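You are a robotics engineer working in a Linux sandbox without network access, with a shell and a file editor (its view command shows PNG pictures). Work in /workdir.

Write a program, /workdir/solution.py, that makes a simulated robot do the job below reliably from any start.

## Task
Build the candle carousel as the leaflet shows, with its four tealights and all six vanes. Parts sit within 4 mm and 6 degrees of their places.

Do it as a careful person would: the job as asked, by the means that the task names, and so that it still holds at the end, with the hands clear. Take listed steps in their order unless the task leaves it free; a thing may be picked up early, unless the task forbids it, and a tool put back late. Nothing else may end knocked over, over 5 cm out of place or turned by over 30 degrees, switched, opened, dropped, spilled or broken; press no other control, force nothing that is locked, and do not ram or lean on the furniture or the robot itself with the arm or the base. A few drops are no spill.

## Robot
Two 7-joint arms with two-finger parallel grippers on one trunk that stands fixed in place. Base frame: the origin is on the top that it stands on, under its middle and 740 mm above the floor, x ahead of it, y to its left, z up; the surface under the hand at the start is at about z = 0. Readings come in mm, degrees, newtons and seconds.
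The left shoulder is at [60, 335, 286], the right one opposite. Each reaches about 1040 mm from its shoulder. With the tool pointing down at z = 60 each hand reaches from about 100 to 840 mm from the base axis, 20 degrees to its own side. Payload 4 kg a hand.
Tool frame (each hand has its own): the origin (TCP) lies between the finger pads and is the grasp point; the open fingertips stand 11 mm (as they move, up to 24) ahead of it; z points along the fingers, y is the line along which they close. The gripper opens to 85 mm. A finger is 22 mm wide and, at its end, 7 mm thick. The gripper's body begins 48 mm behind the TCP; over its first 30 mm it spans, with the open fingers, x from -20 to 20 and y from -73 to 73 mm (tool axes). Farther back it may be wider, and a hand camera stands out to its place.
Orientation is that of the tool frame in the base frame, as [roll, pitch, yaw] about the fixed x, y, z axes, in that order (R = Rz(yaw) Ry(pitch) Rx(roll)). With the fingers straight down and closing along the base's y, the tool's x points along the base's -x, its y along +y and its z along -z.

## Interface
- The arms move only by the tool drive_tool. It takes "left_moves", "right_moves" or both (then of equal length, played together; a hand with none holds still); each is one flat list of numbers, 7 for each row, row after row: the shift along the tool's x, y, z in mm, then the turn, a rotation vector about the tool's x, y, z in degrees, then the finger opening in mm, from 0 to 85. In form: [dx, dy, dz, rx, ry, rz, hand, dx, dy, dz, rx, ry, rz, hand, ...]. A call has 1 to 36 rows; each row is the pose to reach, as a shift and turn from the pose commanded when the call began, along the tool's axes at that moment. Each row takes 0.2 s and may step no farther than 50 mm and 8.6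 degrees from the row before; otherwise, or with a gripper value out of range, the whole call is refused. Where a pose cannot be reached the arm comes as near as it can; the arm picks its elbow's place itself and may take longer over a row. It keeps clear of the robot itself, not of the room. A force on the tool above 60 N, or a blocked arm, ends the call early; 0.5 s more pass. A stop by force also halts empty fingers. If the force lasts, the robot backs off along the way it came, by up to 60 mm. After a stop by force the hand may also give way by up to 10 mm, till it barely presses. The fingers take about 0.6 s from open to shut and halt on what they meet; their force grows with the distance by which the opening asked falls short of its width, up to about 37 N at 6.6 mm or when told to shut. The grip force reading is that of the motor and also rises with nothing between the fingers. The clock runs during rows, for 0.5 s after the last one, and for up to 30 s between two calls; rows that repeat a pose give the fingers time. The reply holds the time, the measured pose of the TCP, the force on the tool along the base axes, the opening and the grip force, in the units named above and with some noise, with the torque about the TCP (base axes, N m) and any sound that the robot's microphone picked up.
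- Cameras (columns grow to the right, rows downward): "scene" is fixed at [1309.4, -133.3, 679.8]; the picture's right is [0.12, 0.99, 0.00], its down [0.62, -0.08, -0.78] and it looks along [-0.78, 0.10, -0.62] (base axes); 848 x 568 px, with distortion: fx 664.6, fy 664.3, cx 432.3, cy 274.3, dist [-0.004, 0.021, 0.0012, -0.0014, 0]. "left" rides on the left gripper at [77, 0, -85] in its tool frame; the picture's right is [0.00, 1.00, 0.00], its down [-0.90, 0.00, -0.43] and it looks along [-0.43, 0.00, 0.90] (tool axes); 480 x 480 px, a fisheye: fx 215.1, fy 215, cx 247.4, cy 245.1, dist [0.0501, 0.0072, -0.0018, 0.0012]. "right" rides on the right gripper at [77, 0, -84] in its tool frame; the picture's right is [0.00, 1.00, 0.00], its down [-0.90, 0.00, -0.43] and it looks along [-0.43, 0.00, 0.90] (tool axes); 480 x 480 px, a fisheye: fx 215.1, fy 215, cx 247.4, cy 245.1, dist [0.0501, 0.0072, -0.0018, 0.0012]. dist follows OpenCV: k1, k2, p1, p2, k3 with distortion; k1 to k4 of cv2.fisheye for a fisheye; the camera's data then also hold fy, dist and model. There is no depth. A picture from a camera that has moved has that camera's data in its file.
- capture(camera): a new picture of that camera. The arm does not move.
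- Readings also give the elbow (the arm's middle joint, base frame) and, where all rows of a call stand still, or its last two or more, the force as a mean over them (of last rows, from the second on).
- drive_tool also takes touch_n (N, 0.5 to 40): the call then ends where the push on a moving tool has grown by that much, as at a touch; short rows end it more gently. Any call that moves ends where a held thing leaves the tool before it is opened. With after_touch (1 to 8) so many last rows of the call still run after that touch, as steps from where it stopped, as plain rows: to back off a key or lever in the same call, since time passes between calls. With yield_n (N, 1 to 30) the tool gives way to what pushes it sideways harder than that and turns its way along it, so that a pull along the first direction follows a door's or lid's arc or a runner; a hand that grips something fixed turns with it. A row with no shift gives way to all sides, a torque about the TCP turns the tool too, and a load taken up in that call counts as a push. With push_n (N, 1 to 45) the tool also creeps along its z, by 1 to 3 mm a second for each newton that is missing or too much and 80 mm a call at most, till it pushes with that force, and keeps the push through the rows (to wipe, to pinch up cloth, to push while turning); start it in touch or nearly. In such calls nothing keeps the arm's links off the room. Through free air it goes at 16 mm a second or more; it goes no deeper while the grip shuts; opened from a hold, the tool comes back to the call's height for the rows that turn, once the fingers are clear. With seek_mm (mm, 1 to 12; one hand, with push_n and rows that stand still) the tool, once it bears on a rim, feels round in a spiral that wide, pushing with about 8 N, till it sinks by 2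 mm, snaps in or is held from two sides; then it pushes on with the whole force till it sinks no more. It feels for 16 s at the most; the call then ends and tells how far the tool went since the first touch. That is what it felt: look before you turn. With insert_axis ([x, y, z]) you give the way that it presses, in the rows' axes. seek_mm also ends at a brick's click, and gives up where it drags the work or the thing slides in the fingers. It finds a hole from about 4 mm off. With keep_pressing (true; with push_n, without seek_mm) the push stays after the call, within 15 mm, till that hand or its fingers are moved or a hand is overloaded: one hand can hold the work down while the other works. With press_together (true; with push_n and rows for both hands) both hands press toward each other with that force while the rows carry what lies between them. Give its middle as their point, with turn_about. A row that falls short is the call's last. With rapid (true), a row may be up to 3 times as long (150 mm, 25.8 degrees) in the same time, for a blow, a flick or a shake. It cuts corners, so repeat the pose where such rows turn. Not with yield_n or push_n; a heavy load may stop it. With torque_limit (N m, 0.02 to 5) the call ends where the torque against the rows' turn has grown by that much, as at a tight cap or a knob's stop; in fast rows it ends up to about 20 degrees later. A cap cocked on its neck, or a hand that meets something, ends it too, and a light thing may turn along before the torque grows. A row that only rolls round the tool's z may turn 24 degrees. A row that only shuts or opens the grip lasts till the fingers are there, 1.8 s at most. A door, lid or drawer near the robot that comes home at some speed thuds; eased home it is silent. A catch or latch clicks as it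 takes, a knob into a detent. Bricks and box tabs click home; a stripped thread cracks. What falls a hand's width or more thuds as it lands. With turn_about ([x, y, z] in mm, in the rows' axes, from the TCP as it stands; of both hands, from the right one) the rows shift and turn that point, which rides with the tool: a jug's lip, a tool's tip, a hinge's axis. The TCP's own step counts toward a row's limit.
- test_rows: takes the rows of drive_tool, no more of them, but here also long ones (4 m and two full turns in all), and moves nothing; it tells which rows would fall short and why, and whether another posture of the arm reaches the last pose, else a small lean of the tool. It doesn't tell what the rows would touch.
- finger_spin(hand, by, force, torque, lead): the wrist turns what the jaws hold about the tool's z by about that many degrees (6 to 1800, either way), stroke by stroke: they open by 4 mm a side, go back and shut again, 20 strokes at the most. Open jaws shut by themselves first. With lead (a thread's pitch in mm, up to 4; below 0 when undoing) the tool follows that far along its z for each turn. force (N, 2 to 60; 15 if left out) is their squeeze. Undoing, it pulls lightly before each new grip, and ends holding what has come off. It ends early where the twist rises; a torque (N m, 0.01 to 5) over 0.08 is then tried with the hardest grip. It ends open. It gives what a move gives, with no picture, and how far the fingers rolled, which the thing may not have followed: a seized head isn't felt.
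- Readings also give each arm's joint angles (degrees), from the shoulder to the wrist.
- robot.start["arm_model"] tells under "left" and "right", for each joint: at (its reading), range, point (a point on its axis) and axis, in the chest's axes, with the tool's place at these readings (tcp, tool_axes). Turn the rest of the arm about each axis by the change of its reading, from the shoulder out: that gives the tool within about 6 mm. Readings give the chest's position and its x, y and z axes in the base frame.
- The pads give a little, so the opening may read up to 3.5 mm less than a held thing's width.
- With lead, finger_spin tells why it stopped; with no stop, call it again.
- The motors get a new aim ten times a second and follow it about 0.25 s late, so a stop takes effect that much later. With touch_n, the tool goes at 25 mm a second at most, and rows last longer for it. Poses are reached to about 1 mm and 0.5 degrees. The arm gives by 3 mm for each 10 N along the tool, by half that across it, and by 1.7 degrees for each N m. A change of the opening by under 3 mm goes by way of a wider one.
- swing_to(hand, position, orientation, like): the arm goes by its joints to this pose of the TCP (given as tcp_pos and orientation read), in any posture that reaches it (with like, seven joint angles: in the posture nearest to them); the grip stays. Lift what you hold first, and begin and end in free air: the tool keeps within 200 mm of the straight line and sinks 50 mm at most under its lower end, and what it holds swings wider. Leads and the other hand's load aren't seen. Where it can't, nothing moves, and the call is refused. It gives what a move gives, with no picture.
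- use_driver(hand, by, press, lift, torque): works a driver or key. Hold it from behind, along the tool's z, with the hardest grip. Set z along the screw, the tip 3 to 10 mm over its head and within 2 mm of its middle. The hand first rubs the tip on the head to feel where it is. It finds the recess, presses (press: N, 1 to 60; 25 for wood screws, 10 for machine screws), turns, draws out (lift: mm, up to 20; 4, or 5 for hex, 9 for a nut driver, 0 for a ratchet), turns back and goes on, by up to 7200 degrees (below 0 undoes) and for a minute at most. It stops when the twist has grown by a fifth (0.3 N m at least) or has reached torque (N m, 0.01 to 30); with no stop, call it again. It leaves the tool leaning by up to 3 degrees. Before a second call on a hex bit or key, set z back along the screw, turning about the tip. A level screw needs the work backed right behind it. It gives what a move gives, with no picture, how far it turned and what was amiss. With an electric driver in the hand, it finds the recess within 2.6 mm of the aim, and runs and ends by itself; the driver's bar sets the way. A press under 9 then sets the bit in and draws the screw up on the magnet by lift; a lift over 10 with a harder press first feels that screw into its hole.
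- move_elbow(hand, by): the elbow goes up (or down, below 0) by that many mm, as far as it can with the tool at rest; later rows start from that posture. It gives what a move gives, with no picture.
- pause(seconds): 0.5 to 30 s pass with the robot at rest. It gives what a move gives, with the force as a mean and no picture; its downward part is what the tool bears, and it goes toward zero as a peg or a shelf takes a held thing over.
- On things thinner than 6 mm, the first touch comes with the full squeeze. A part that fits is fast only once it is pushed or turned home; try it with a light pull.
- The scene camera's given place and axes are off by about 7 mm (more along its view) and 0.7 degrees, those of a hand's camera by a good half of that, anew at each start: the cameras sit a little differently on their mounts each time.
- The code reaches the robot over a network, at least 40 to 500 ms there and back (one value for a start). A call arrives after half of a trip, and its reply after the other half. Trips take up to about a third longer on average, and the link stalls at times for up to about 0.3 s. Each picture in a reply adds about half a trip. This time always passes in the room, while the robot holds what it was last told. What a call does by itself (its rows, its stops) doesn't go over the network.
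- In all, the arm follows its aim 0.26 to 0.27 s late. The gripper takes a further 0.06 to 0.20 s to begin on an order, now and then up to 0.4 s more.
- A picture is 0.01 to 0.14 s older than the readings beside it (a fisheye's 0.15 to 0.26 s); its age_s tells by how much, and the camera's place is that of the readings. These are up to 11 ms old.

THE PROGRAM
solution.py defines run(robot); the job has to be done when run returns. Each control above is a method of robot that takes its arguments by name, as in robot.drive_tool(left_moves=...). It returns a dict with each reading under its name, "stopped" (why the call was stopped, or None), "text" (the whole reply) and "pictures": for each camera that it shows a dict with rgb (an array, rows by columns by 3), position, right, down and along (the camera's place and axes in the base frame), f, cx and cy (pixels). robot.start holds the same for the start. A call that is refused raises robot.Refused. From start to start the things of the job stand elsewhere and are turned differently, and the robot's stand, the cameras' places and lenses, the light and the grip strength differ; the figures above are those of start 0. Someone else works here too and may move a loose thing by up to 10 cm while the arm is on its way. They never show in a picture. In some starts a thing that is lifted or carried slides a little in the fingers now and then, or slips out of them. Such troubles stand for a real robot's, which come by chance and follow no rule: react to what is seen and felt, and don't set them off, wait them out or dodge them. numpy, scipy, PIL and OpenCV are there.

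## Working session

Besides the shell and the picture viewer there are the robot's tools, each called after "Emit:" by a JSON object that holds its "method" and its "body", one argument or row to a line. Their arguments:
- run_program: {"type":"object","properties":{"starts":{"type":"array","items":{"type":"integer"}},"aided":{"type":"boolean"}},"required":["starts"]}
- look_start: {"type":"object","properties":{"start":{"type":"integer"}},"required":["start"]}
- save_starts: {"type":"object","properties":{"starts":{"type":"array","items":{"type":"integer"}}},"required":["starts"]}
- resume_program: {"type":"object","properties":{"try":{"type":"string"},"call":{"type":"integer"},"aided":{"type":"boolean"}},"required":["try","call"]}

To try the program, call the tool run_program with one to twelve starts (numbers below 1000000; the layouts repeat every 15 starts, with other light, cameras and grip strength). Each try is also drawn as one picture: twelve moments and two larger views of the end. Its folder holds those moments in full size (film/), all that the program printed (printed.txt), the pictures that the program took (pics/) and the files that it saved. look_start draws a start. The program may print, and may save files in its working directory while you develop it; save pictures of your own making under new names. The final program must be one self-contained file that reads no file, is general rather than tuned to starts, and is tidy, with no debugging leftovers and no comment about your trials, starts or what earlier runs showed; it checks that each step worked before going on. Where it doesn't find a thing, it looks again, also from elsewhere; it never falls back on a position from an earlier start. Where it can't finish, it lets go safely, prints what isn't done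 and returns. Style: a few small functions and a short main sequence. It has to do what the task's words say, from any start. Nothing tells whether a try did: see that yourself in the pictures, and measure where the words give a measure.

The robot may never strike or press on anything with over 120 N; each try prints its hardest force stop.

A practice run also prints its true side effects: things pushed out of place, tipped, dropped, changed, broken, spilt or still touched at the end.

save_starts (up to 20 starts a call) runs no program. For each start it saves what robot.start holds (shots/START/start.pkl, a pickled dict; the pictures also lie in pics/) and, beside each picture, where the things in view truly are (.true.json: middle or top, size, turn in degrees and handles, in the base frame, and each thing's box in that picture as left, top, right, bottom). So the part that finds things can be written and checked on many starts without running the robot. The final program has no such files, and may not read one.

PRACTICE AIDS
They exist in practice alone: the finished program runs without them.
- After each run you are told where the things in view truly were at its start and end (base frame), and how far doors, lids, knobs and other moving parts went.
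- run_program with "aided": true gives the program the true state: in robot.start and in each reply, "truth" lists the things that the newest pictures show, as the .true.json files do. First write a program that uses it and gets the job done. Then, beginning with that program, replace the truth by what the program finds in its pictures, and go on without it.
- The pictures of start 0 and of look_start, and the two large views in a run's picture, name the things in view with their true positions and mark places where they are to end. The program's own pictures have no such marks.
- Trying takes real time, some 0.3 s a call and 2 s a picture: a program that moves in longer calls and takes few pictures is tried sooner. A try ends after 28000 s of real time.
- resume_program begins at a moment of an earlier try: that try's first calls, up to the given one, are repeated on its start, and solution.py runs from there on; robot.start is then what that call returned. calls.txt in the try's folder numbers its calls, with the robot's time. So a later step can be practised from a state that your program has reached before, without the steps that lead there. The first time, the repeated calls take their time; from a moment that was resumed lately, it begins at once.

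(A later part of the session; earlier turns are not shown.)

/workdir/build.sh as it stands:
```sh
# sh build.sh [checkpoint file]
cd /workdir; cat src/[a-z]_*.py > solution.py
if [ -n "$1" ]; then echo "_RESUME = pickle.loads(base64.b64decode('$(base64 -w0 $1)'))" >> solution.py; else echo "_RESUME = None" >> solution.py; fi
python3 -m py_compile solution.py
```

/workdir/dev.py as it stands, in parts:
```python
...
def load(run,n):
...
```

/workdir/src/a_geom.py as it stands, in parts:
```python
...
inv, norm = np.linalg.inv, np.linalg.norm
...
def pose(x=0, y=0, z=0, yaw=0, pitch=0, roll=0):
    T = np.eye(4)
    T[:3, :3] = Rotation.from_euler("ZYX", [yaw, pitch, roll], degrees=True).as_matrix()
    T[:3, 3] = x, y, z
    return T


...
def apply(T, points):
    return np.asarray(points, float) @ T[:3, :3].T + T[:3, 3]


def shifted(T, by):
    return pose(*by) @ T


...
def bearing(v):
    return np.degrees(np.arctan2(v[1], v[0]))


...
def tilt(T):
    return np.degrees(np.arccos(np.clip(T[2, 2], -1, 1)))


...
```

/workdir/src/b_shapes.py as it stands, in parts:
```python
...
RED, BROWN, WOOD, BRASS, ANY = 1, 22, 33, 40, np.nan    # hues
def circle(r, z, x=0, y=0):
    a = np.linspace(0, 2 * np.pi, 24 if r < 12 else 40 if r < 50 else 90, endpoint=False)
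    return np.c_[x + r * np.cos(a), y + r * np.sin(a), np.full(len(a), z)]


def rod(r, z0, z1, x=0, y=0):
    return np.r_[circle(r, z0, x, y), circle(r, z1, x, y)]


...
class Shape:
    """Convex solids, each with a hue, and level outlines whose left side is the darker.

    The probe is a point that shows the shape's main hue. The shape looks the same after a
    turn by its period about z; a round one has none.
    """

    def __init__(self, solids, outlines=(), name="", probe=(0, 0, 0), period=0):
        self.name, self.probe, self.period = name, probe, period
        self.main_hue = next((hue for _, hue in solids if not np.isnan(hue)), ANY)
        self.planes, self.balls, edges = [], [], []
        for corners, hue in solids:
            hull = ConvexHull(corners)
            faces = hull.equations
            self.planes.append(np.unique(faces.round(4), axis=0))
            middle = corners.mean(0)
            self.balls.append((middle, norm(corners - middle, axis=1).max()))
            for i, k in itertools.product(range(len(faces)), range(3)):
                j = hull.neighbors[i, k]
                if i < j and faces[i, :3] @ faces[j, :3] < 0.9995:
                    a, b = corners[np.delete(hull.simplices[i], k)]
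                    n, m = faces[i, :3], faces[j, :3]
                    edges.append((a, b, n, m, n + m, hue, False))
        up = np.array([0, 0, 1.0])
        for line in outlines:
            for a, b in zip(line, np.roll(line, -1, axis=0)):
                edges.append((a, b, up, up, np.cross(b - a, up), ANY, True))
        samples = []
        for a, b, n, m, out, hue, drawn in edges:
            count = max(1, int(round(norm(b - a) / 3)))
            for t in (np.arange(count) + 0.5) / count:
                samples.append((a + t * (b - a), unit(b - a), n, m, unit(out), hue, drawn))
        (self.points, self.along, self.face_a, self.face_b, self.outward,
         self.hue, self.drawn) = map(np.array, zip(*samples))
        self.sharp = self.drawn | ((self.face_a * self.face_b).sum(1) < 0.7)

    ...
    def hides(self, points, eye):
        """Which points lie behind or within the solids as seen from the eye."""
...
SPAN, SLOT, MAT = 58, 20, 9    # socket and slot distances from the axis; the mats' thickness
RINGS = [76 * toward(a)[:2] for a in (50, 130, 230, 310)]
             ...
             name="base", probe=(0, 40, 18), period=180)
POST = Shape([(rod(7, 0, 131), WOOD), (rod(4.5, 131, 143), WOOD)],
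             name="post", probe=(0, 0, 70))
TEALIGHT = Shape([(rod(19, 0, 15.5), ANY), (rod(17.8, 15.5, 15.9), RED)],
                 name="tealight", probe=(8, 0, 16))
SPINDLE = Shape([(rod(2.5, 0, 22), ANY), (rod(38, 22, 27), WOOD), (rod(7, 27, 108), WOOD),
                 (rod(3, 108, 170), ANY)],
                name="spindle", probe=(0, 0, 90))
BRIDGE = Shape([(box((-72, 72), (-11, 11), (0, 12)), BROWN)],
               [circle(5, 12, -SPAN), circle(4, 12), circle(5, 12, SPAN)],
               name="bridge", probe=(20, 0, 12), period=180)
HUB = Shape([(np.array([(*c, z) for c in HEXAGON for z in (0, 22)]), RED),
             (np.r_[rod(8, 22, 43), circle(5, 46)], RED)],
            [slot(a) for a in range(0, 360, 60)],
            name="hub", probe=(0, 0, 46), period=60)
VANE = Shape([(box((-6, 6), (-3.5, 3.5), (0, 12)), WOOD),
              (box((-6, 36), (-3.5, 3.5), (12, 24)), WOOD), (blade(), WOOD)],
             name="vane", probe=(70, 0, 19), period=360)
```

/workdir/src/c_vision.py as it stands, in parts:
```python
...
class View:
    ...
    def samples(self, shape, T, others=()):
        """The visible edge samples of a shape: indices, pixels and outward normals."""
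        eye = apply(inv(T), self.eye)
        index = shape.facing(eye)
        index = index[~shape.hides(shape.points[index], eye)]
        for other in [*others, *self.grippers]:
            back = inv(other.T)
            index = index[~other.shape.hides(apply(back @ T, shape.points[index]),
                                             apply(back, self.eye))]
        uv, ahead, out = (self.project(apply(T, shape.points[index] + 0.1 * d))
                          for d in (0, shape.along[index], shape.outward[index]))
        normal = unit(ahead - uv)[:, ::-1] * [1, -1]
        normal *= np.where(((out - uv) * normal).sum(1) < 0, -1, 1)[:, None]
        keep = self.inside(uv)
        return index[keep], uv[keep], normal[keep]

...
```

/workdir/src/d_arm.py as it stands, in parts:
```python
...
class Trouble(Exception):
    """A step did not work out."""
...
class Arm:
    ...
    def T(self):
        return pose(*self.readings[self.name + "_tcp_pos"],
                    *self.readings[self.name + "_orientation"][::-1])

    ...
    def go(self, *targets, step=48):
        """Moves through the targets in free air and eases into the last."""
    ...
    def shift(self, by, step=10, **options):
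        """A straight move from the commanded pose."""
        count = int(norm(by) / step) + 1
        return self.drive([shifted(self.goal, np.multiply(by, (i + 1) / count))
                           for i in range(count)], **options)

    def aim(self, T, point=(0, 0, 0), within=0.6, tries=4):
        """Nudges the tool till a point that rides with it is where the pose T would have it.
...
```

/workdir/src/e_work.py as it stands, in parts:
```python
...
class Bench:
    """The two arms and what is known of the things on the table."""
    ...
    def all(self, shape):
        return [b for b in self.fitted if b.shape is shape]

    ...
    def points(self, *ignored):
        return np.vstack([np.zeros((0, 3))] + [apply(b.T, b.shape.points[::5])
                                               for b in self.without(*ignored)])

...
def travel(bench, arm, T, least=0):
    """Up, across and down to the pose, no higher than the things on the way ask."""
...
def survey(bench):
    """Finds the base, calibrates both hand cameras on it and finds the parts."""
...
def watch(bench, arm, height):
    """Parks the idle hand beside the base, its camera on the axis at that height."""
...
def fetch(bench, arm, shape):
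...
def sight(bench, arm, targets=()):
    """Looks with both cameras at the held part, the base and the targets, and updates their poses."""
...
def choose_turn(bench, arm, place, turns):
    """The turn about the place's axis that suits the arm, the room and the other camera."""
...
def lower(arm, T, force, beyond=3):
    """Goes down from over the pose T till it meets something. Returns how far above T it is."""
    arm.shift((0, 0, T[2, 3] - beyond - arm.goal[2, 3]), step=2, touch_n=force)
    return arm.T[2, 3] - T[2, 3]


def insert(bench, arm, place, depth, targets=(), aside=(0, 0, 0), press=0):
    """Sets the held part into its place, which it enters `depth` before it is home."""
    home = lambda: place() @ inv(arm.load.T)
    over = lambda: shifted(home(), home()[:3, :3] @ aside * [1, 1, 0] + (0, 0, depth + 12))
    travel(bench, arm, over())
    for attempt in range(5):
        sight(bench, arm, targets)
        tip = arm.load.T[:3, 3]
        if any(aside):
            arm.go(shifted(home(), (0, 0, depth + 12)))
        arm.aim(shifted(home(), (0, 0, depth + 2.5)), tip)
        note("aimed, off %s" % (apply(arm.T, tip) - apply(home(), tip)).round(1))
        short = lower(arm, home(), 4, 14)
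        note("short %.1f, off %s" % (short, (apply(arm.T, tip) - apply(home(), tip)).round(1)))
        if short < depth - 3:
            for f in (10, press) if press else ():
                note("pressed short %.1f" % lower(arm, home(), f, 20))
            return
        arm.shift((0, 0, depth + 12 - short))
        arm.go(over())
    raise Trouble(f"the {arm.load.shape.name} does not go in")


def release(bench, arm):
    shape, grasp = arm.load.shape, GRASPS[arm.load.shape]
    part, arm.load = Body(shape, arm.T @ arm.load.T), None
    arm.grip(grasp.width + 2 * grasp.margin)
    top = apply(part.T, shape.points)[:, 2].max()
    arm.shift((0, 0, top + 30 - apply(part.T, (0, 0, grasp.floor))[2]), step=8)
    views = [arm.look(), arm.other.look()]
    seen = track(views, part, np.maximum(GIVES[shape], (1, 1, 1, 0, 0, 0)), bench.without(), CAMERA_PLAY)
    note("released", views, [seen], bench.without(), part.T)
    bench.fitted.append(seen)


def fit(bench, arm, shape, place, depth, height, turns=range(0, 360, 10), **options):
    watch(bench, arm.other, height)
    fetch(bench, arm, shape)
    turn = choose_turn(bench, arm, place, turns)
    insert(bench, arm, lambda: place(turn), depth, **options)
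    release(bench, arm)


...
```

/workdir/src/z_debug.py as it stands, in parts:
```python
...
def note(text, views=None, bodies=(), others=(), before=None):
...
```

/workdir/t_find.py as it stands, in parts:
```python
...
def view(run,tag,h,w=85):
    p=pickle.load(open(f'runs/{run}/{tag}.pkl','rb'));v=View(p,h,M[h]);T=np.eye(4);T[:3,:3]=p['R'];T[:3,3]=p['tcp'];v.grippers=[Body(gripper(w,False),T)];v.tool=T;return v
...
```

View /workdir/v/a.png

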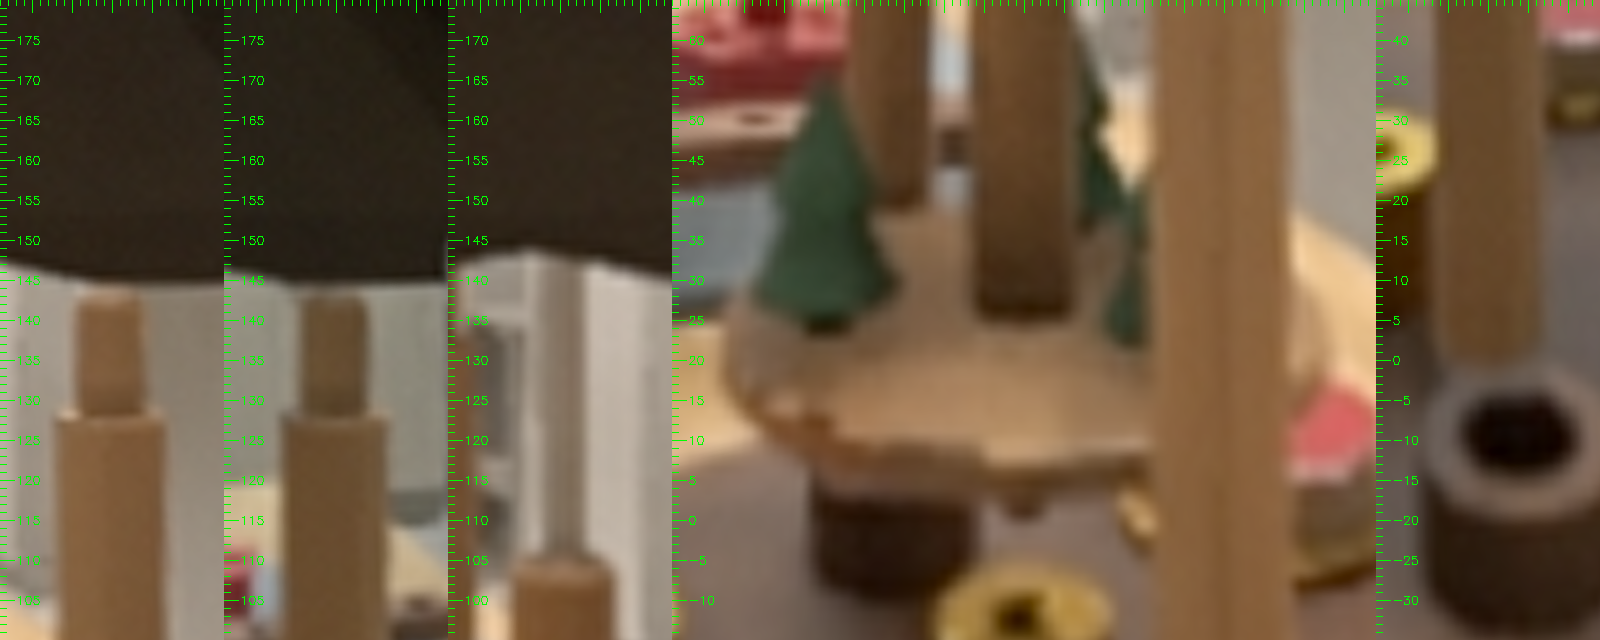

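```bash
cd /workdir && python3 - <<'EOF'
s=open('src/b_shapes.py').read()
s=s.replace('''POST = Shape([(rod(7, 0, 131), WOOD), (rod(4.5, 131, 143), WOOD)],
             name="post", probe=(0, 0, 70))''','''POST = Shape([(np.r_[circle(5.5, 0), rod(7, 1.5, 128)], WOOD), (rod(4.5, 128, 143), WOOD)],
             name="post", probe=(0, 0, 70), holder=23)''')
s=s.replace("rod(7, 27, 108)","rod(7, 27, 104.5)").replace("rod(3, 108, 170)","rod(3, 104.5, 170)")
s=s.replace('name="spindle", probe=(0, 0, 90))','name="spindle", probe=(0, 0, 90), holder=31)')
s=s.replace('name="vane", probe=(70, 0, 19), period=360)','name="vane", probe=(70, 0, 19), period=360, holder=23)')
s=s.replace('probe=(0, 0, 0), period=0):\n        self.name, self.probe, self.period = name, probe, period','probe=(0, 0, 0), period=0, holder=-1):\n        self.name, self.probe, self.period, self.holder = name, probe, period, holder')
s=s.replace('''turn by its period about z; a round one has none.''','''turn by its period about z; a round one has none. Upright on its mat, it is hidden up to
    the height of its holder.''')
open('src/b_shapes.py','w').write(s)
s=open('src/c_vision.py').read()
s=s.replace('''        index = index[~shape.hides(shape.points[index], eye)]
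''','''        index = index[~shape.hides(shape.points[index], eye)]
        if tilt(T) < 8:
            index = index[apply(T, shape.points[index])[:, 2] > shape.holder]
''')
open('src/c_vision.py','w').write(s)
s=open('src/e_work.py').read()
a=s.index('def insert(');b=s.index('def release(')
s=s[:a]+'''def hover(arm, place, depth, aside=(0, 0, 0)):
    """The tool pose that holds the part over its place, or beside that to leave it in view."""
    return shifted(place @ pose(*aside) @ inv(arm.load.T), (0, 0, depth + 10))


def insert(bench, arm, place, depth, targets=(), aside=(0, 0, 0), press=0, until=None):
    """Sets the held part into its place, which it enters `depth` before it is home."""
    home = lambda: place() @ inv(arm.load.T)
    for attempt in range(6):
        sight(bench, arm, targets)
        tip = arm.load.T[:3, 3]
        if any(aside):
            arm.go(hover(arm, place(), depth))
        arm.aim(shifted(home(), (0, 0, depth + 2.5)), tip, 0.5, 6)
        note("aimed, off %s" % (apply(arm.T, tip) - apply(home(), tip)).round(1))
        short = lower(arm, home(), 3, 10 if until is None else -until)
        note("short %.1f, off %s" % (short, (apply(arm.T, tip) - apply(home(), tip)).round(1)))
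        if short < depth - 3:
            for f in (10, press) if press else ():
                note("pressed short %.1f" % lower(arm, home(), f, 20))
            return
        arm.shift((0, 0, depth + 10 - short))
        arm.go(hover(arm, place(), depth, aside))
    raise Trouble(f"the {arm.load.shape.name} does not go in")


'''+s[b:]
a=s.index('def fit(')
s=s[:a]+'''def fit(bench, arm, shape, place, depth, height, turns=range(0, 360, 10), then=None, **options):
    watch(bench, arm.other, height)
    fetch(bench, arm, shape)
    turn = choose_turn(bench, arm, place, turns)
    travel(bench, arm, hover(arm, place(turn), depth, options.get("aside", (0, 0, 0))))
    insert(bench, arm, lambda: place(turn), depth, **options)
    if then: then(turn)
    release(bench, arm)


def run(robot):
    bench = Bench(robot)
    left, right = bench.left, bench.right
    on_base = lambda *point: lambda turn: bench.base.T @ pose(*point, turn)
    survey(bench)
    for ring in RINGS[len(bench.all(TEALIGHT)):]:
        fit(bench, right, TEALIGHT, on_base(*ring, 20), 5, 50)
    for x in (-SPAN, SPAN)[len(bench.all(POST)):]:
        fit(bench, left, POST, on_base(x, 0, 20), 15, 100, press=22)
    if not bench.all(SPINDLE):
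        fit(bench, left, SPINDLE, on_base(0, 0, 22), 20, 110)
    posts, (spindle,) = bench.all(POST), bench.all(SPINDLE)
    def on_posts(turn):
        a, b = (apply(p.T, (0, 0, 140)) for p in posts)
        return pose(*(a + b)[:2] / 2, 148, bearing(b - a) + turn)
    def on_rod(turn):
        return shifted(on_posts(turn), (apply(spindle.T, (0, 0, 170)) - on_posts(turn)[:3, 3]) * [1, 1, 0])
    if not bench.all(BRIDGE):
        fit(bench, left, BRIDGE, on_rod, 44, 160, (0, 180), targets=[*posts, spindle], aside=(0, 40, 0), until=22,
            then=lambda turn: insert(bench, left, lambda: on_posts(turn), 15, posts, press=22))
    if not bench.all(HUB):
        fit(bench, left, HUB, lambda turn: pose(*apply(spindle.T, (0, 0, 148)), turn), 22, 180, targets=[spindle, *bench.all(BRIDGE)], aside=(0, 0, 22), press=20)
    hub, = bench.all(HUB)
    on_hub = lambda turn: hub.T @ pose(yaw=turn) @ pose(SLOT, 0, 10)
    while len(bench.all(VANE)) < 6:
        free = [t for t in range(0, 360, 60) if all(norm((on_hub(t) - v.T)[:3, 3]) > 8 for v in bench.all(VANE))]
        fit(bench, right, VANE, on_hub, 12, 200, free, targets=[hub], press=15)
'''
open('src/e_work.py','w').write(s)
EOF
sh build.sh runs/008_start1/ck0163.pkl; tail -3 runs/008_start1/calls.txt
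```

```text
161 278.2 s capture
162 278.3 s capture
163 279.7 s pause
```

Emit:
{"method": "resume_program", "body": {
  "try": "008_start1",
  "call": 163,
  "aided": true
}}

```text
start 1: the program crashed; ended at 470 s after 119 calls; force stops 0; side effects: spin vane is still touched; picture: runs/009_start1/film.png
truly, at the start (base frame, mm): carousel base middle [517.0, 12.0, 21.0], turned 133.0 degrees; carousel vane middle [800.0, -122.0, 22.0], turned -37.0 degrees; carousel vane middle [772.0, -159.0, 22.0], turned -37.0 degrees; carousel vane middle [745.0, -195.0, 22.0], turned -37.0 degrees; carousel vane middle [717.0, -232.0, 22.0], turned -37.0 degrees; carousel vane middle [689.0, -269.0, 22.0], turned -37.0 degrees; carousel vane middle [661.0, -305.0, 22.0], turned -37.0 degrees; carousel tealight middle [705.0, -63.0, 17.0], turned 143.0 degrees; carousel tealight middle [663.0, -118.0, 17.0], turned 143.0 degrees; carousel tealight middle [621.0, -174.0, 17.0], turned 143.0 degrees; carousel tealight middle [578.0, -230.0, 17.0], turned 143.0 degrees; carousel post middle [147.0, 236.0, 81.0], turned 128.0 degrees; carousel post middle [206.0, 282.0, 81.0], turned 128.0 degrees; carousel spindle middle [206.0, 168.0, 96.0], turned 128.0 degrees; carousel bridge middle [370.0, 193.0, 27.0], turned -142.0 degrees; carousel hub middle [320.0, 281.0, 32.0], turned 128.0 degrees
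truly, at the end (base frame, mm): carousel base middle [491.0, 25.0, 21.0], turned 129.0 degrees; carousel vane middle [525.0, -2.0, 167.0], turned -17.0 degrees; carousel vane middle [772.0, -157.0, 22.0], turned -37.0 degrees; carousel vane middle [745.0, -193.0, 22.0], turned -37.0 degrees; carousel vane middle [717.0, -230.0, 22.0], turned -37.0 degrees; carousel vane middle [689.0, -267.0, 22.0], turned -37.0 degrees; carousel vane middle [662.0, -304.0, 22.0], turned -37.0 degrees; carousel tealight middle [414.0, 26.0, 28.0], turned 133.0 degrees; carousel tealight middle [476.0, -50.0, 28.0], turned 137.0 degrees; carousel tealight middle [567.0, 24.0, 28.0], turned 132.0 degrees; carousel tealight middle [505.0, 100.0, 28.0], turned 142.0 degrees; carousel post middle [454.0, 73.0, 92.0], turned 158.0 degrees; carousel post middle [523.0, -21.0, 92.0], turned 145.0 degrees; carousel spindle middle [488.0, 27.0, 107.0], turned 112.0 degrees; carousel bridge middle [485.0, 28.0, 155.0], turned 123.0 degrees; carousel hub middle [484.0, 29.0, 195.0], turned 127.0 degrees
 t0 | hub (515.3 11.4 170.2 | 48.9 -1.4 -0.2) s0.30 TRUE d[-6.9 -1.   1.8] y164 t5 was (533.3 10.2 203.0 | -5.9 -0.5 0.2)
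  c277 t465/766 r n3 d[ 9.9 -1.7  6.8] p[524.4   9.5 242. ] o[-12.1 -39.9   1.9] F[ 1.7 -0.5  5.4] w7.2 j148   {'hardest press of base, trunk or arm so far': '53 N'}
  c278 t466/768 r n1 d[ 1.4 -1.2  2.2] p[525.3   8.2 240.9] o[-12.3 -40.1   2.2] F[ 2.2 -0.7  8.9] w7.2 j148   {'hardest press of base, trunk or arm so far': '53 N'}
  c279 t467/770 r n1 d[ 1.7 -0.6  1. ] p[525.    8.2 240.6] o[-12.4 -40.3   2.3] F[ 2.8 -0.5 10.8] w7.2 j148   {'hardest press of base, trunk or arm so far': '53 N'}
  c280 t468/772 r n1 d[ 1.5 -0.6  0.9] p[524.7   7.7 240.7] o[-12.5 -40.4   2.5] F[ 3.9  0.5 12.2] w7.2 j148   {'hardest press of base, trunk or arm so far': '53 N'}
  c281 t469/774 r n2 d[ 8.  -2.9  6.8] p[526.4   6.2 238.4] o[-13.4 -40.8   3.2] F[ 6.7  0.7 24.4] w7.2 j148   {'hardest press of base, trunk or arm so far': '53 N'}
  c282 t470/779 r n2 d[ 9.7 -1.4  2.6] p[514.3   3.8 215.6] o[-12.3 -39.4   0.9] F[ 1.  -1.3  0.2] w0.1 j148  row 2: the held thing left the tool; the commanded pose is now the measured one {'hardest press of base, trunk or arm so far': '53 N'}
Traceback (most recent call last):
  File "solution.py", line 1036, in run
    _run(_Spy(robot))
    ~~~~^^^^^^^^^^^^^
  File "solution.py", line 945, in run
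    fit(bench, right, VANE, on_hub, 12, 200, free, targets=[hub], press=15)
    ~~~^^^^^^^^^^^^^^^^^^^^^^^^^^^^^^^^^^^^^^^^^^^^^^^^^^^^^^^^^^^^^^^^^^^^
  File "solution.py", line 1031, in fit
    r = _fit(bench, *a, **k)
  File "solution.py", line 914, in fit
    insert(bench, arm, lambda: place(turn), depth, **options)
    ~~~~~~^^^^^^^^^^^^^^^^^^^^^^^^^^^^^^^^^^^^^^^^^^^^^^^^^^^
  File "solution.py", line 884, in insert
    arm.aim(shifted(home(), (0, 0, depth + 2.5)), tip, 0.5, 6)
    ~~~~~~~^^^^^^^^^^^^^^^^^^^^^^^^^^^^^^^^^^^^^^^^^^^^^^^^^^^
  File "solution.py", line 575, in aim
    self.drive([self.goal @ twist(move * (i + 1) / count) for i in range(count)])
    ~~~~~~~~~~^^^^^^^^^^^^^^^^^^^^^^^^^^^^^^^^^^^^^^^^^^^^^^^^^^^^^^^^^^^^^^^^^^^
  File "solution.py", line 519, in drive
    raise Dropped(f"the {self.load.shape.name} slipped out of the fingers")
<run_path>.Dropped: the vane slipped out of the fingers
```

```bash
cd /workdir; sed 's/{.hardest press of base, trunk or arm so far.: /HP /' runs/009_start1/printed.txt | grep -v '^ *File\|^    ' | sed -E 's/\| base[^|]*\|[^|]*\|?/| /' | cut -c1-330 | head -120
```

```text
  c164 t279/401 r n4 d[-34.   -0.4 -72.3] p[ 575.6 -124.8  217.1] o[113.2 -24.9  -0.1] F[-0.2  0.5  0. ] w85.1 j-66   
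  c165 t283/405 l n13 d[ -86.6 -218.7  162.2] p[368.2 194.  102. ] o[-142.4    0.     0. ] F[-0.1  0.1 -0.4] w42.0 j-57   
the left hand did not get there (out of reach)
  c166 t283/405 l n1 d[0. 0. 0.] p[368.5 194.  102.2] o[-142.4    0.     0. ] F[0.2 0.3 0.2] w42.0 j-57   
  c167 t288/410 l n20 d[  20.   -91.2 -148.1] p[329.4 277.3 250. ] o[115.4  19.8   0.1] F[-0.6  0.7  0.2] w85.3 j74   
  c169 t293/418 l n20 d[72.6 92.1 26.4] p[278.9 168.7 250.3] o[-164.6   20.     0.2] F[ 0.  -0.2 -0.7] w85.3 j-73   
  c170 t294/418 l n1 d[-0.  0.  0.] p[278.9 168.9 250.3] o[-164.7   20.     0.2] F[ 0.1 -0.2  0.5] w85.3 j-73   
## scan [n31] | bridge (368.3 194.7 20.7 | 37.5 -0.0 -0.0) s0.90 TRUE d[ 0.7 -0.7  0.3] y-142 t0
  c172 t309/448 l n9 d[ 30.3  -0.8 190.4] p[368.5 194.7  81.5] o[-142.7   -0.1   -0.1] F[-0.3  0.6  0.6] w42.2 j-92   
## pre-grasp [n32] | bridge (368.9 194.4 20.8 | 37.2 0.1 -0.0) s0.92 TRUE d[ 0.1 -0.4  0.2] y-142 t0 was (368.3 194.7 20.7 | 37.5 -0.0 -0.0)
  c174 t310/452 l n3 d[ 0.3  0.5 14.9] p[368.8 194.5  66.1] o[-142.7   -0.1   -0.1] F[-1.1 -0.1 -0.9] w42.2 j-94   
  c175 t312/454 l n3 d[ 0. -0. 24.] p[368.3 194.5  42. ] o[-142.7   -0.2   -0.1] F[ 0.9 -1.4 -0.4] w42.2 j-97 touch_n=6  
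  c176 t313/456 l n1 d[0. 0. 0.] p[368.7 194.6  43.2] o[-142.7   -0.1   -0.1] F[0.1 0.2 3.2] w21.7 j-97   
  c177 t315/459 l n6 d[  0.   0. -30.] p[369.  194.1  73. ] o[-142.7   -0.1   -0.1] F[-0.4  0.  -0.5] w21.7 j-92   
  c178 t318/467 l n16 d[  47.1  229.  -150.6] p[546.6  39.9 222.3] o[133.8   0.    0. ] F[0.5 0.8 0. ] w21.7 j-10   
## sight [n33] | bridge (546.2 40.4 200.6 | -46.3 -0.1 -0.1) s0.87 TRUE d[ 0.8 -1.4 -0.6] y134 t0 |  post (556.7 -29.7 19.4 | 22.9 -0.1 -0.1) s0.79 TRUE d[ 0.5 -0.4  1.1] y149 t0 | post (477.9 55.0 18.1 | 33.0 -0.1 -0.4) s0.79 TRUE d[ 0.5 -1.3  2.4] y162 t0 | spindle (516.8 12.8 21.0 | 2.7 -0.0 -0.0) s0.84 TRUE d[ 0.2 -0.8  1. ]
  c181 t321/475 l n3 d[ 1.2 39.7 -0.6] p[518.2  11.8 223.1] o[133.3  -0.1  -0. ] F[ 1.2  0.4 -0.6] w21.7 j-14   
  c182 t322/477 l n2 d[0.  0.  7.5] p[518.   12.5 215.7] o[133.4  -0.1  -0. ] F[-0.4 -0.2  0.9] w21.7 j-14   
  c183 t322/478 l n1 d[-0.1  0.3 -0.2] p[517.9  12.2 216. ] o[133.3   0.   -0. ] F[0.5 0.7 0.1] w21.7 j-14   
  c184 t323/480 l n1 d[-0.2  0.2 -0.1] p[517.   12.2 216.2] o[133.3   0.   -0. ] F[0.4 0.1 0. ] w21.7 j-14   
## aimed, off [-0.2 -0.1 46.5]
  c185 t326/484 l n13 d[ 0.   0.  24.7] p[517.9  12.1 191.2] o[133.3  -0.1  -0. ] F[0.2 0.  0. ] w21.7 j-15 touch_n=3  
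## short 21.5, off [ 0.7 -0.2 21.5]
## sight [n34] | bridge (517.7 12.4 169.2 | -46.8 0.1 -0.1) s0.90 TRUE d[ 0.2 -1.4 -0.2] y133 t0 |  post (556.6 -29.7 19.1 | 22.9 -0.1 0.3) s0.87 TRUE d[0.4 0.1 1.4] y149 t0 | post (477.9 55.0 18.3 | 33.0 -0.3 -0.6) s0.89 TRUE d[ 0.9 -1.5  2.2] y162 t0 was (517.5 12.6 169.5 | -46.8 0.0 -0.1)
  c188 t328/491 l n1 d[-0.2 -0.2  4.2] p[516.3  12.7 186.4] o[132.8  -0.1   0. ] F[ 0.9 -0.6  0. ] w21.7 j-15   
## aimed, off [-0.4  0.2 16.4]
  c189 t330/495 l n14 d[ 0.   0.1 27.5] p[517.5  12.8 170.3] o[132.8  -0.1   0. ] F[-0.3 -0.1 -0.1] w21.7 j-16 touch_n=3 row 10: TOUCH 
## short 0.3, off [0.8 0.3 0.3]
  c190 t332/498 l n11 d[ 0.   0.  20.3] p[517.8  11.5 170.2] o[132.8  -0.1   0. ] F[0.6 0.4 0.3] w21.7 j-16 touch_n=10 row 6: TOUCH 
## pressed short 0.2
  c191 t334/504 l n11 d[ 0.   0.  20.2] p[518.5   9.3 170.4] o[132.9   0.6  -0.2] F[-0.8  1.2  1.8] w21.7 j-16 touch_n=22 row 10: TOUCH 
## pressed short 0.4
  c192 t336/506 l n1 d[ 0.  0. -0.] p[518.5   9.4 169.9] o[132.9   0.6  -0.3] F[0.2 0.  1.2] w42.3 j-16   
  c193 t337/508 l n6 d[ -0.   -0.1 -44.8] p[518.6   9.7 214.2] o[132.8   0.6  -0.3] F[-0.3 -0.4 -0.2] w42.3 j-13   
## released [n35] | bridge (517.9 10.8 148.7 | -47.2 0.0 -0.6) s0.84 TRUE d[ 0.   0.2 -0.7] y133 t0 was (518.6 9.4 148.4 | -47.2 -0.6 0.1)
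## CHECKPOINT call 196: tealight tealight tealight tealight post post spindle bridge
  c197 t340/513 r n3 d[ -9.   -0.2 -17.9] p[ 575.4 -124.2  236.9] o[113.3 -25.   -0.1] F[0.  0.1 0.3] w85.1 j-68   
  c198 t343/516 l n14 d[-331.7  -39.1  117.2] p[322.  278.6  93.7] o[157.4   0.6   0.1] F[ 0.2 -0.1  0. ] w78.2 j-33   
## pre-grasp [n36] | hub (319.8 282.8 8.5 | 7.3 -0.0 0.0) s0.91 TRUE d[ 0.2 -0.8  0.5] y128 t0 was (319.3 282.1 8.6 | 7.6 -0.0 -0.0)
  c200 t345/519 l n3 d[ 0.2 -0.8 15.2] p[322.5 279.7  79.1] o[157.4   0.5   0.1] F[-0.1 -0.2 -0.2] w78.2 j-36   
  c201 t346/520 l n1 d[-2.6 -1.2 -2.8] p[321.3 281.6  82.6] o[157.4   0.6   0.1] F[ 0.1  0.5 -0.3] w78.2 j-36   
  c202 t348/523 l n6 d[ 2.6  1.2 55.8] p[324.1 279.2  26.2] o[157.4   0.5   0.1] F[ 0.5 -1.   0.1] w78.2 j-52 touch_n=6  
  c203 t350/525 l n1 d[-0. -0.  0.] p[323.8 278.6  28.3] o[157.4   0.6   0.1] F[0.  0.9 7.1] w59.9 j-52   
  c204 t352/529 l n6 d[ -0.  -0. -30.] p[323.1 278.6  56.5] o[157.4   0.6  -0. ] F[-0.2 -0.3 -0.4] w59.9 j-42   
  c205 t355/535 l n15 d[ 289.5  169.3 -180.6] p[523.   11.5 239.6] o[-160.1    0.8    0.4] F[ 0.5 -0.3  0.8] w59.9 j-72   
## sight [n37] | hub (518.9 10.4 219.3 | 49.8 0.0 -0.3) s0.77 TRUE d[ 0.2 -0.5  0.7] y170 t0 |  spindle (516.7 12.9 21.0 | 2.7 0.1 0.3) s0.82 TRUE d[ 0.2 -0.4  1. ] y129 t0 | bridge (517.5 11.3 148.3 | -47.2 0.1 -1.0) s0.86 TRUE d[ 0.4 -0.4 -0.3] y133 t0 was (518.1 9.6 221.8 | 49.8 -0.1 -0.4)
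  c208 t357/542 l n3 d[-1.1  1.6 19.6] p[523.    9.8 219.8] o[-160.1    0.9    0.4] F[-1.3  0.8  0.2] w59.9 j-73   
  c209 t358/544 l n2 d[-0.1 -0.   7.5] p[523.4   9.8 213.3] o[-160.1    0.9    0.4] F[-0.2  0.1 -0.7] w59.9 j-73   
  c210 t359/545 l n1 d[-0.7 -2.7 -0.3] p[521.8  11.4 212.7] o[-160.1    0.9    0.4] F[0.4 0.4 0.4] w59.9 j-73   
  c211 t360/546 l n1 d[-0.  -0.7 -0.4] p[521.3  12.8 213.7] o[-160.1    0.8    0.4] F[0.7 0.8 0.3] w59.9 j-73   
## aimed, off [ 0.2 -0.3 24.5]
  c212 t363/551 l n18 d[-0.4 -0.1 35.1] p[521.7  12.3 190.9] o[-160.1    0.8    0.4] F[ 0.2 -0.3  1.1] w59.9 j-74 touch_n=3 row 14: TOUCH 
## short 1.7, off [ 0.6 -0.8  1.7]
  c213 t365/556 l n11 d[-0.3 -0.2 21.7] p[522.2  12.4 190.9] o[-160.     1.1    0.7] F[-0.2  0.3  0.9] w59.9 j-74 touch_n=10 row 5: TOUCH 
## pressed short 1.7
  c214 t367/561 l n11 d[-0.3 -0.2 21.7] p[522.3  12.1 191.1] o[-160.     1.1    1. ] F[-0.3  0.9  0.2] w59.9 j-74 touch_n=20 row 9: TOUCH 
## pressed short 1.9
  c215 t368/563 l n1 d[0. 0. 0.] p[521.2  12.6 190.7] o[-160.     1.1    0.4] F[-0.2  0.1 -0.2] w78.5 j-74   
  c216 t371/566 l n10 d[  1.    0.5 -73.1] p[520.7  12.3 263.9] o[-160.     1.2    0.5] F[ 0.3 -0.3 -0.6] w78.5 j-71   
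## released [n38] | hub (517.2 12.3 170.1 | 49.9 0.1 -0.7) s0.86 TRUE d[ 1.  -0.5  1.9] y170 t0 was (518.3 10.8 170.8 | 49.9 0.1 -1.0)
## CHECKPOINT call 219: tealight tealight tealight tealight post post spindle bridge hub
  c220 t376/572 l n14 d[  34.1 -147.4    7.2] p[501.9 163.1 256.3] o[-85.  -25.1   0.3] F[ 0.  -0.2 -0.2] w85.2 j-102   
  c221 t379/575 r n20 d[  76.4 -126.8   75.2] p[ 617.6 -120.   234.2] o[159.5 -22.5  -0.3] F[1.  0.3 0.8] w20.9 j-42   
  c222 t382/578 r n12 d[41.3 60.4 39.2] p[ 617.8 -184.6  182.5] o[-129.6  -16.2   -3.9] F[ 0.6 -0.7  0.3] w20.9 j28   
the right hand did not get there (out of reach)
  c223 t382/579 r n1 d[-0.  0.  0.] p[ 617.8 -184.6  182.4] o[-129.6  -16.2   -3.9] F[ 0.6 -0.4  0.1] w20.9 j28   
  c224 t386/583 r n15 d[108.7 -43.  -99.2] p[675.5 -58.9 249.8] o[159.   19.8  -0.3] F[0.4 0.  0. ] w85.5 j-52   
  c226 t390/587 r n15 d[72.6 92.1 26.4] p[ 715.2 -172.8  249.2] o[-121.1   20.2   -0.5] F[-0.4 -0.5  0.7] w85.5 j46   
## scan [n39] | vane (762.3 -93.0 11.5 | -37.1 3.0 -0.0) s0.93 TRUE d[ 0.5 -0.9 -0.4] y-37 t4 | vane (706.8 -165.6 11.7 | -37.7 3.0 0.0) s0.86 TRUE d[ 1.3 -0.9 -0.6] y-37 t4 | vane (734.6 -129.1 11.6 | -37.5 3.0 0.0) s0.85 TRUE d[ 0.4 -1.5 -0.5] y-37 t4 | vane (679.3 -202.4 11.6 | -37.9 3.0 0.0) s0.85 TRUE d[ 1.  -0.9 -0.4] y-37
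  c228 t421/641 r n16 d[ 30.3  14.4 185.8] p[ 774.1 -102.3   88.4] o[-37.1 -14.7   0.3] F[0.1 0.  0.2] w20.9 j137   {'the right upper arm leant on something, up to 26 N': ''}
## pre-grasp [n40] | vane (763.2 -94.3 11.5 | -37.4 3.0 -0.0) s0.67 TRUE d[ 0.7  0.6 -0.4] y-37 t4 was (762.3 -93.0 11.5 | -37.1 3.0 -0.0)
  c230 t422/645 r n3 d[ 2.4 -0.5 14.9] p[ 775.3 -100.    76.1] o[-37.4 -14.8   0.4] F[ 0.3 -0.3 -0.3] w20.9 j137   {'the right upper arm leant on something, up to 35 N': '', 'hardest press of base, trunk or arm so far': '35 N'}
  c231 t423/646 r n1 d[ 0.3 -1.9  3.8] p[ 775.6 -104.    72. ] o[-37.6 -14.7   0.5] F[ 0.2  0.4 -0.7] w20.9 j137   {'the right upper arm leant on something, up to 38 N': '', 'hardest press of base, trunk or arm so far': '38 N'}
  c232 t424/648 r n2 d[ 5.   1.9 15.8] p[ 777.  -102.4   59.1] o[-37.7 -14.8   0.7] F[ 1.4  0.  -0.2] w20.9 j137 touch_n=6  {'the right upper arm leant on something, up to 51 N': '', 'hardest press of base, trunk or arm so far': '51 N'}
  c233 t425/650 r n1 d[0. 0. 0.] p[ 777.2 -102.1   58.6] o[-37.9 -15.1   0.7] F[ 0.8  0.6 -0.1] w6.8 j137   {'the right upper arm leant on something, up to 53 N': '', 'hardest press of base, trunk or arm so far': '53 N'}
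  c234 t427/654 r n6 d[ -7.7   0.4 -29. ] p[775.1 -99.3  83.2] o[-37.3 -14.9   0.2] F[ 0.5  0.5 -0.7] w6.8 j136   {'the right upper arm leant on something, up to 52 N': '', 'hardest press of base, trunk or arm so far': '53 N'}
  c235 t430/661 r n14 d[ 197.2  -50.2 -219.9] p[547.7   7.9 242.8] o[-10.  -17.9  -0.4] F[-0.9 -0.3  0.8] w6.8 j174   {'the right upper arm leant on something, up to 22 N': '', 'hardest press of base, trunk or arm so far': '53 N'}
## sight [n41] | vane (533.1 10.1 195.0 | -10.0 -1.8 -1.1) s0.75 TRUE d[ 2.  -0.4  0.3] y-9 t5 |  hub (517.2 12.1 170.2 | 50.1 -0.2 -0.1) s0.79 TRUE d[ 0.9 -0.1  1.8] y170 t0 was (534.5 9.7 194.5 | -10.0 -0.1 -1.1)
  c238 t432/669 r n2 d[-0.4 -0.8  9.2] p[551.4   6.4 236.7] o[ -9.7 -15.9   0.4] F[ 1.  -0.4  3. ] w7.4 j175   HP '53 N'}
  c239 t433/671 r n1 d[-2.2 -0.2 -3.2] p[552.3   6.4 237.3] o[ -9.7 -15.9   0.4] F[0.3 0.6 0.7] w6.8 j175   HP '53 N'}
  c240 t434/672 r n1 d[-1.4 -0.4 -3. ] p[552.8   5.4 240.4] o[ -9.7 -15.9   0.4] F[0.1 0.3 0. ] w6.8 j175   HP '53 N'}
  c241 t435/674 r n1 d[-0.2  0.1 -0.5] p[552.8   5.3 241.6] o[ -9.7 -15.9   0.4] F[0.8 0.5 0.5] w6.8 j175   HP '53 N'}
## aimed, off [-0.2 -0.4 14.1]
  c242 t436/677 r n17 d[ 9.  -0.4 30.8] p[552.6   6.2 236.7] o[ -9.7 -15.8   0.4] F[0.1 0.1 0.1] w7.1 j175 touch_n=3 row 5: TOUCH HP '53 N'}
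## short 9.1, off [-0.4  0.5  9.2]
  c243 t437/679 r n2 d[ -3.6   0.2 -12.4] p[552.8   6.4 249.6] o[ -9.7 -15.9   0.4] F[-0.5 -0.2  0.5] w7.1 j174   HP '53 N'}
  c244 t438/681 r n3 d[ 1.7  0.6 -0.5] p[551.    7.3 249.6] o[ -9.7 -15.9   0.4] F[ 0.6 -0.5  0.9] w7.1 j174   HP '53 N'}
## sight [n42] | vane (541.3 9.2 201.7 | -9.3 9.6 -0.3) s0.59 TRUE d[-9.3  1.5 -1.1] y-8 t15 |  hub (517.0 11.9 170.3 | 47.9 -0.2 -0.0) s0.83 TRUE d[0.1 0.2 1.7] y168 t0 was (534.9 10.2 202.3 | -9.5 0.2 -0.3)
  c247 t440/689 r n4 d[15.7 -1.3  1.6] p[536.4   7.9 244.2] o[-12.3 -25.4   0.3] F[-0.9  0.5  0.5] w6.8 j173   HP '53 N'}
  c248 t441/691 r n1 d[-0.5 -0.1  0.5] p[537.3   8.2 244. ] o[-12.2 -25.3   0.3] F[ 0.  -0.6  0. ] w7.3 j173   HP '53 N'}
  c249 t442/693 r n1 d[-0.3 -0.3  0.3] p[537.3   8.2 244.2] o[-12.3 -25.3   0.3] F[-0.4  0.7  0.3] w6.9 j173   HP '53 N'}
  c250 t443/695 r n1 d[-0.3 -0.3  0.4] p[537.5   7.2 243.2] o[-12.3 -25.3   0.3] F[0.2 0.  0.4] w6.9 j174   HP '53 N'}
  c251 t444/698 r n1 d[-0.3  0.1 -0. ] p[537.4   7.1 243.2] o[-12.2 -25.3   0.3] F[ 0.   0.4 -0.4] w6.9 j174   HP '53 N'}
  c252 t444/700 r n1 d[-0.4  0.1 -0. ] p[538.7   7.4 244. ] o[-12.3 -25.3   0.3] F[0.5 0.1 1. ] w6.9 j174   HP '53 N'}
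## aimed, off [ 0.4  0.2 14.8]
  c253 t446/704 r n13 d[10.5 -0.4 21.9] p[538.9   7.2 240.2] o[-12.2 -25.3   0.3] F[ 0.2 -0.1  0.1] w6.9 j174 touch_n=3 row 5: TOUCH HP '53 N'}
## short 11.0, off [ 0.6  0.  11. ]
  c254 t447/707 r n2 d[-4.7  0.2 -9.9] p[538.8   7.4 251. ] o[-12.2 -25.3   0.4] F[0.1 0.6 0.1] w6.9 j173   HP '53 N'}
  c255 t448/710 r n3 d[ 1.9  0.5 -0.9] p[537.4   8.3 251.6] o[-12.2 -25.3   0.3] F[ 0.5 -0.7  0. ] w6.9 j173   HP '53 N'}
## sight [n43] | vane (534.8 9.2 203.5 | -11.8 7.0 -0.4) s0.59 TRUE d[-10.    1.4   3. ] y-11 t7 |  hub (515.7 11.7 170.1 | 56.4 -0.8 -0.3) s0.34 TRUE d[-3.4  0.6  1.9] y168 t4 was (535.6 8.8 202.8 | -11.9 0.2 -0.4)
  c258 t450/719 r n4 d[9.5 1.1 4.6] p[530.3  10.4 242.7] o[ -4.1 -32.7   0.8] F[ 0.  -0.6 -1. ] w6.9 j175   HP '53 N'}
  c259 t451/721 r n1 d[-0.6 -0.2  0.3] p[531.8  10.7 242.8] o[ -4.2 -32.7   0.8] F[ 1.1  0.3 -0.6] w6.9 j173   HP '53 N'}
  c260 t452/723 r n1 d[-0.1 -0.3  0. ] p[530.9   9.3 242.7] o[ -4.2 -32.6   0.8] F[-0.1  0.  -0.6] w6.9 j172   HP '53 N'}
  c261 t452/724 r n1 d[-0.4  0.2  0.2] p[532.3   9.6 242.5] o[ -4.1 -32.7   0.8] F[-0.4  0.8 -0.3] w6.9 j171   HP '53 N'}
## aimed, off [ 0.2 -0.2 14. ]
  c262 t454/727 r n13 d[13.5 -0.6 20.8] p[531.8  10.2 241.9] o[ -4.1 -32.7   0.7] F[ 0.7 -0.1  1.1] w6.9 j171 touch_n=3 row 3: TOUCH HP '53 N'}
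## short 13.5, off [-0.3  0.3 13.4]
  c263 t454/729 r n1 d[-4.6  0.2 -7.2] p[531.7  10.1 251. ] o[ -4.1 -32.7   0.8] F[ 0.3  0.1 -0.6] w6.9 j169   HP '53 N'}
  c264 t456/733 r n3 d[ 1.   0.2 -0.6] p[530.5  10.8 250.7] o[ -4.2 -32.7   0.8] F[ 0.6 -0.5  0.4] w6.9 j165   HP '53 N'}
## sight [n44] | vane (534.7 11.4 203.6 | -3.6 1.8 -0.1) s0.67 TRUE d[-11.    0.4   1.6] y-2 t5 |  hub (515.2 11.7 170.5 | 53.7 -1.1 -0.3) s0.30 TRUE d[-4.9 -1.4  1.6] y167 t4 was (534.0 11.3 202.6 | -3.6 -0.4 -0.1)
  c267 t457/741 r n2 d[ 7.2 -1.2  5.3] p[527.4  10.  242.7] o[ -6.7 -35.    1.1] F[1.3 0.1 0.5] w6.9 j159   HP '53 N'}
  c268 t458/743 r n1 d[-0.3 -0.3  0.5] p[527.6  10.  242.5] o[ -6.7 -34.9   1.1] F[ 1.4 -0.5  3.2] w6.9 j158   HP '53 N'}
  c269 t459/745 r n1 d[-0.3 -0.3  0.4] p[528.    9.  242.4] o[ -6.8 -34.9   1.2] F[0.8 0.1 2.7] w6.9 j157   HP '53 N'}
  c270 t460/747 r n1 d[-0.2 -0.   0.3] p[528.    9.  242.4] o[ -6.8 -35.    1.2] F[1.2 0.5 2.7] w6.9 j156   HP '53 N'}
  c271 t460/750 r n1 d[-0.2 -0.   0.3] p[529.2   8.8 242.3] o[ -6.8 -34.9   1.2] F[-0.2  0.1  2.3] w6.9 j156   HP '53 N'}
## aimed, off [ 0.2 -0.1 14.7]
  c272 t461/753 r n12 d[13.8 -0.7 19.5] p[529.3   8.5 241.8] o[ -6.8 -35.    1.1] F[0.7 0.5 0.2] w6.9 j156 touch_n=3 row 3: TOUCH HP '53 N'}
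## short 14.3, off [ 0.4 -0.5 14.2]
  c273 t462/755 r n1 d[-4.5  0.2 -6.3] p[528.4   8.9 249.8] o[ -6.7 -34.9   1.1] F[-0.6  0.2 -0.8] w6.9 j155   HP '53 N'}
  c274 t463/758 r n3 d[ 1.4  0.6 -1. ] p[527.2   9.8 249.9] o[ -6.7 -35.    1.1] F[ 0.1 -0.2  1.3] w6.9 j155   HP '53 N'}
```

```bash
cd /workdir && ls runs/009_start1/film; cat runs/009_start1/calls.txt | tail -2; python3 -c "
import pickle,numpy as np
np.set_printoptions(suppress=True,precision=2)
s=pickle.load(open('shots/1/start.pkl','rb'))
for k,v in s['arm_model']['right'].items(): print(k,np.array(v).tolist())
print(s['text'][:900])"
```

```text
00_0s.png
01_23s.png
02_60s.png
03_110s.png
04_131s.png
05_156s.png
06_196s.png
07_232s.png
08_274s.png
09_326s.png
10_421s.png
11_470s.png
281 468.7 s drive_tool
282 470.1 s drive_tool
at [-27.93, 19.7, -66.98, 86.87, 18.12, 85.35, 140.7]
range [[-175.0, 175.0], [-126.0, 126.0], [-175.0, 175.0], [2.0, 145.0], [-175.0, 175.0], [-117.0, 117.0], [-175.0, 175.0]]
point [[60.0, -330.0, -128.3], [57.5, -334.7, 0.0], [117.2, -373.6, 198.1], [176.1, -402.0, 398.1], [333.2, -265.7, 383.4], [414.8, -198.7, 374.9], [414.8, -198.5, 207.5]]
axis [[0.0, 0.0, 1.0], [0.4685, 0.8835, 0.0], [-0.2979, 0.1579, -0.9415], [-0.5824, 0.7514, 0.3103], [-0.7716, -0.6311, 0.0802], [-0.6331, 0.7741, 0.0003], [-0.0005, -0.0009, 1.0]]
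slides [False, False, False, False, False, False, False]
tcp [414.9, -198.3, 65.4]
tool_axes [[-1.0, 0.0003, -0.0005], [0.0003, 1.0, 0.0009], [0.0005, 0.0009, -1.0]]
t: 0.0
left_tcp_pos: [433.0, 154.7, 314.4]
left_orientation: [180.0, 0.0, -180.0]
left_contact_force: [0.1, -1.0, -0.2]
left_wrist_torque: [0.01, 0.01, 0.0]
left_grip_width: 85.0
left_grasp_force: 0.0
left_joint angles: [1.5, 17.3, -31.9, 87.4, 9.2, 77.9, 145.8]
left_elbow: [182.1, 331.7, 690.8]
right_tcp_pos: [414.9, -198.4, 351.3]
right_orientation: [-180.0, 0.0, -180.0]
right_contact_force: [0.5, 0.1, 0.6]
right_wrist_torque: [0.01, -0.01, -0.01]
right_grip_width: 85.1
right_grasp_force: 0.1
right_joint angles: [-27.9, 19.7, -67.0, 86.9, 18.1, 85.3, 140.7]
right_elbow: [174.9, -399.3, 681.4]
chest position: [0.1, -0.0, 285.9]
chest axes: [[1.0, 0.0, 0.0], [0.0, 1.0, 0.0], [0.0, 0.0, 1.0]]
```

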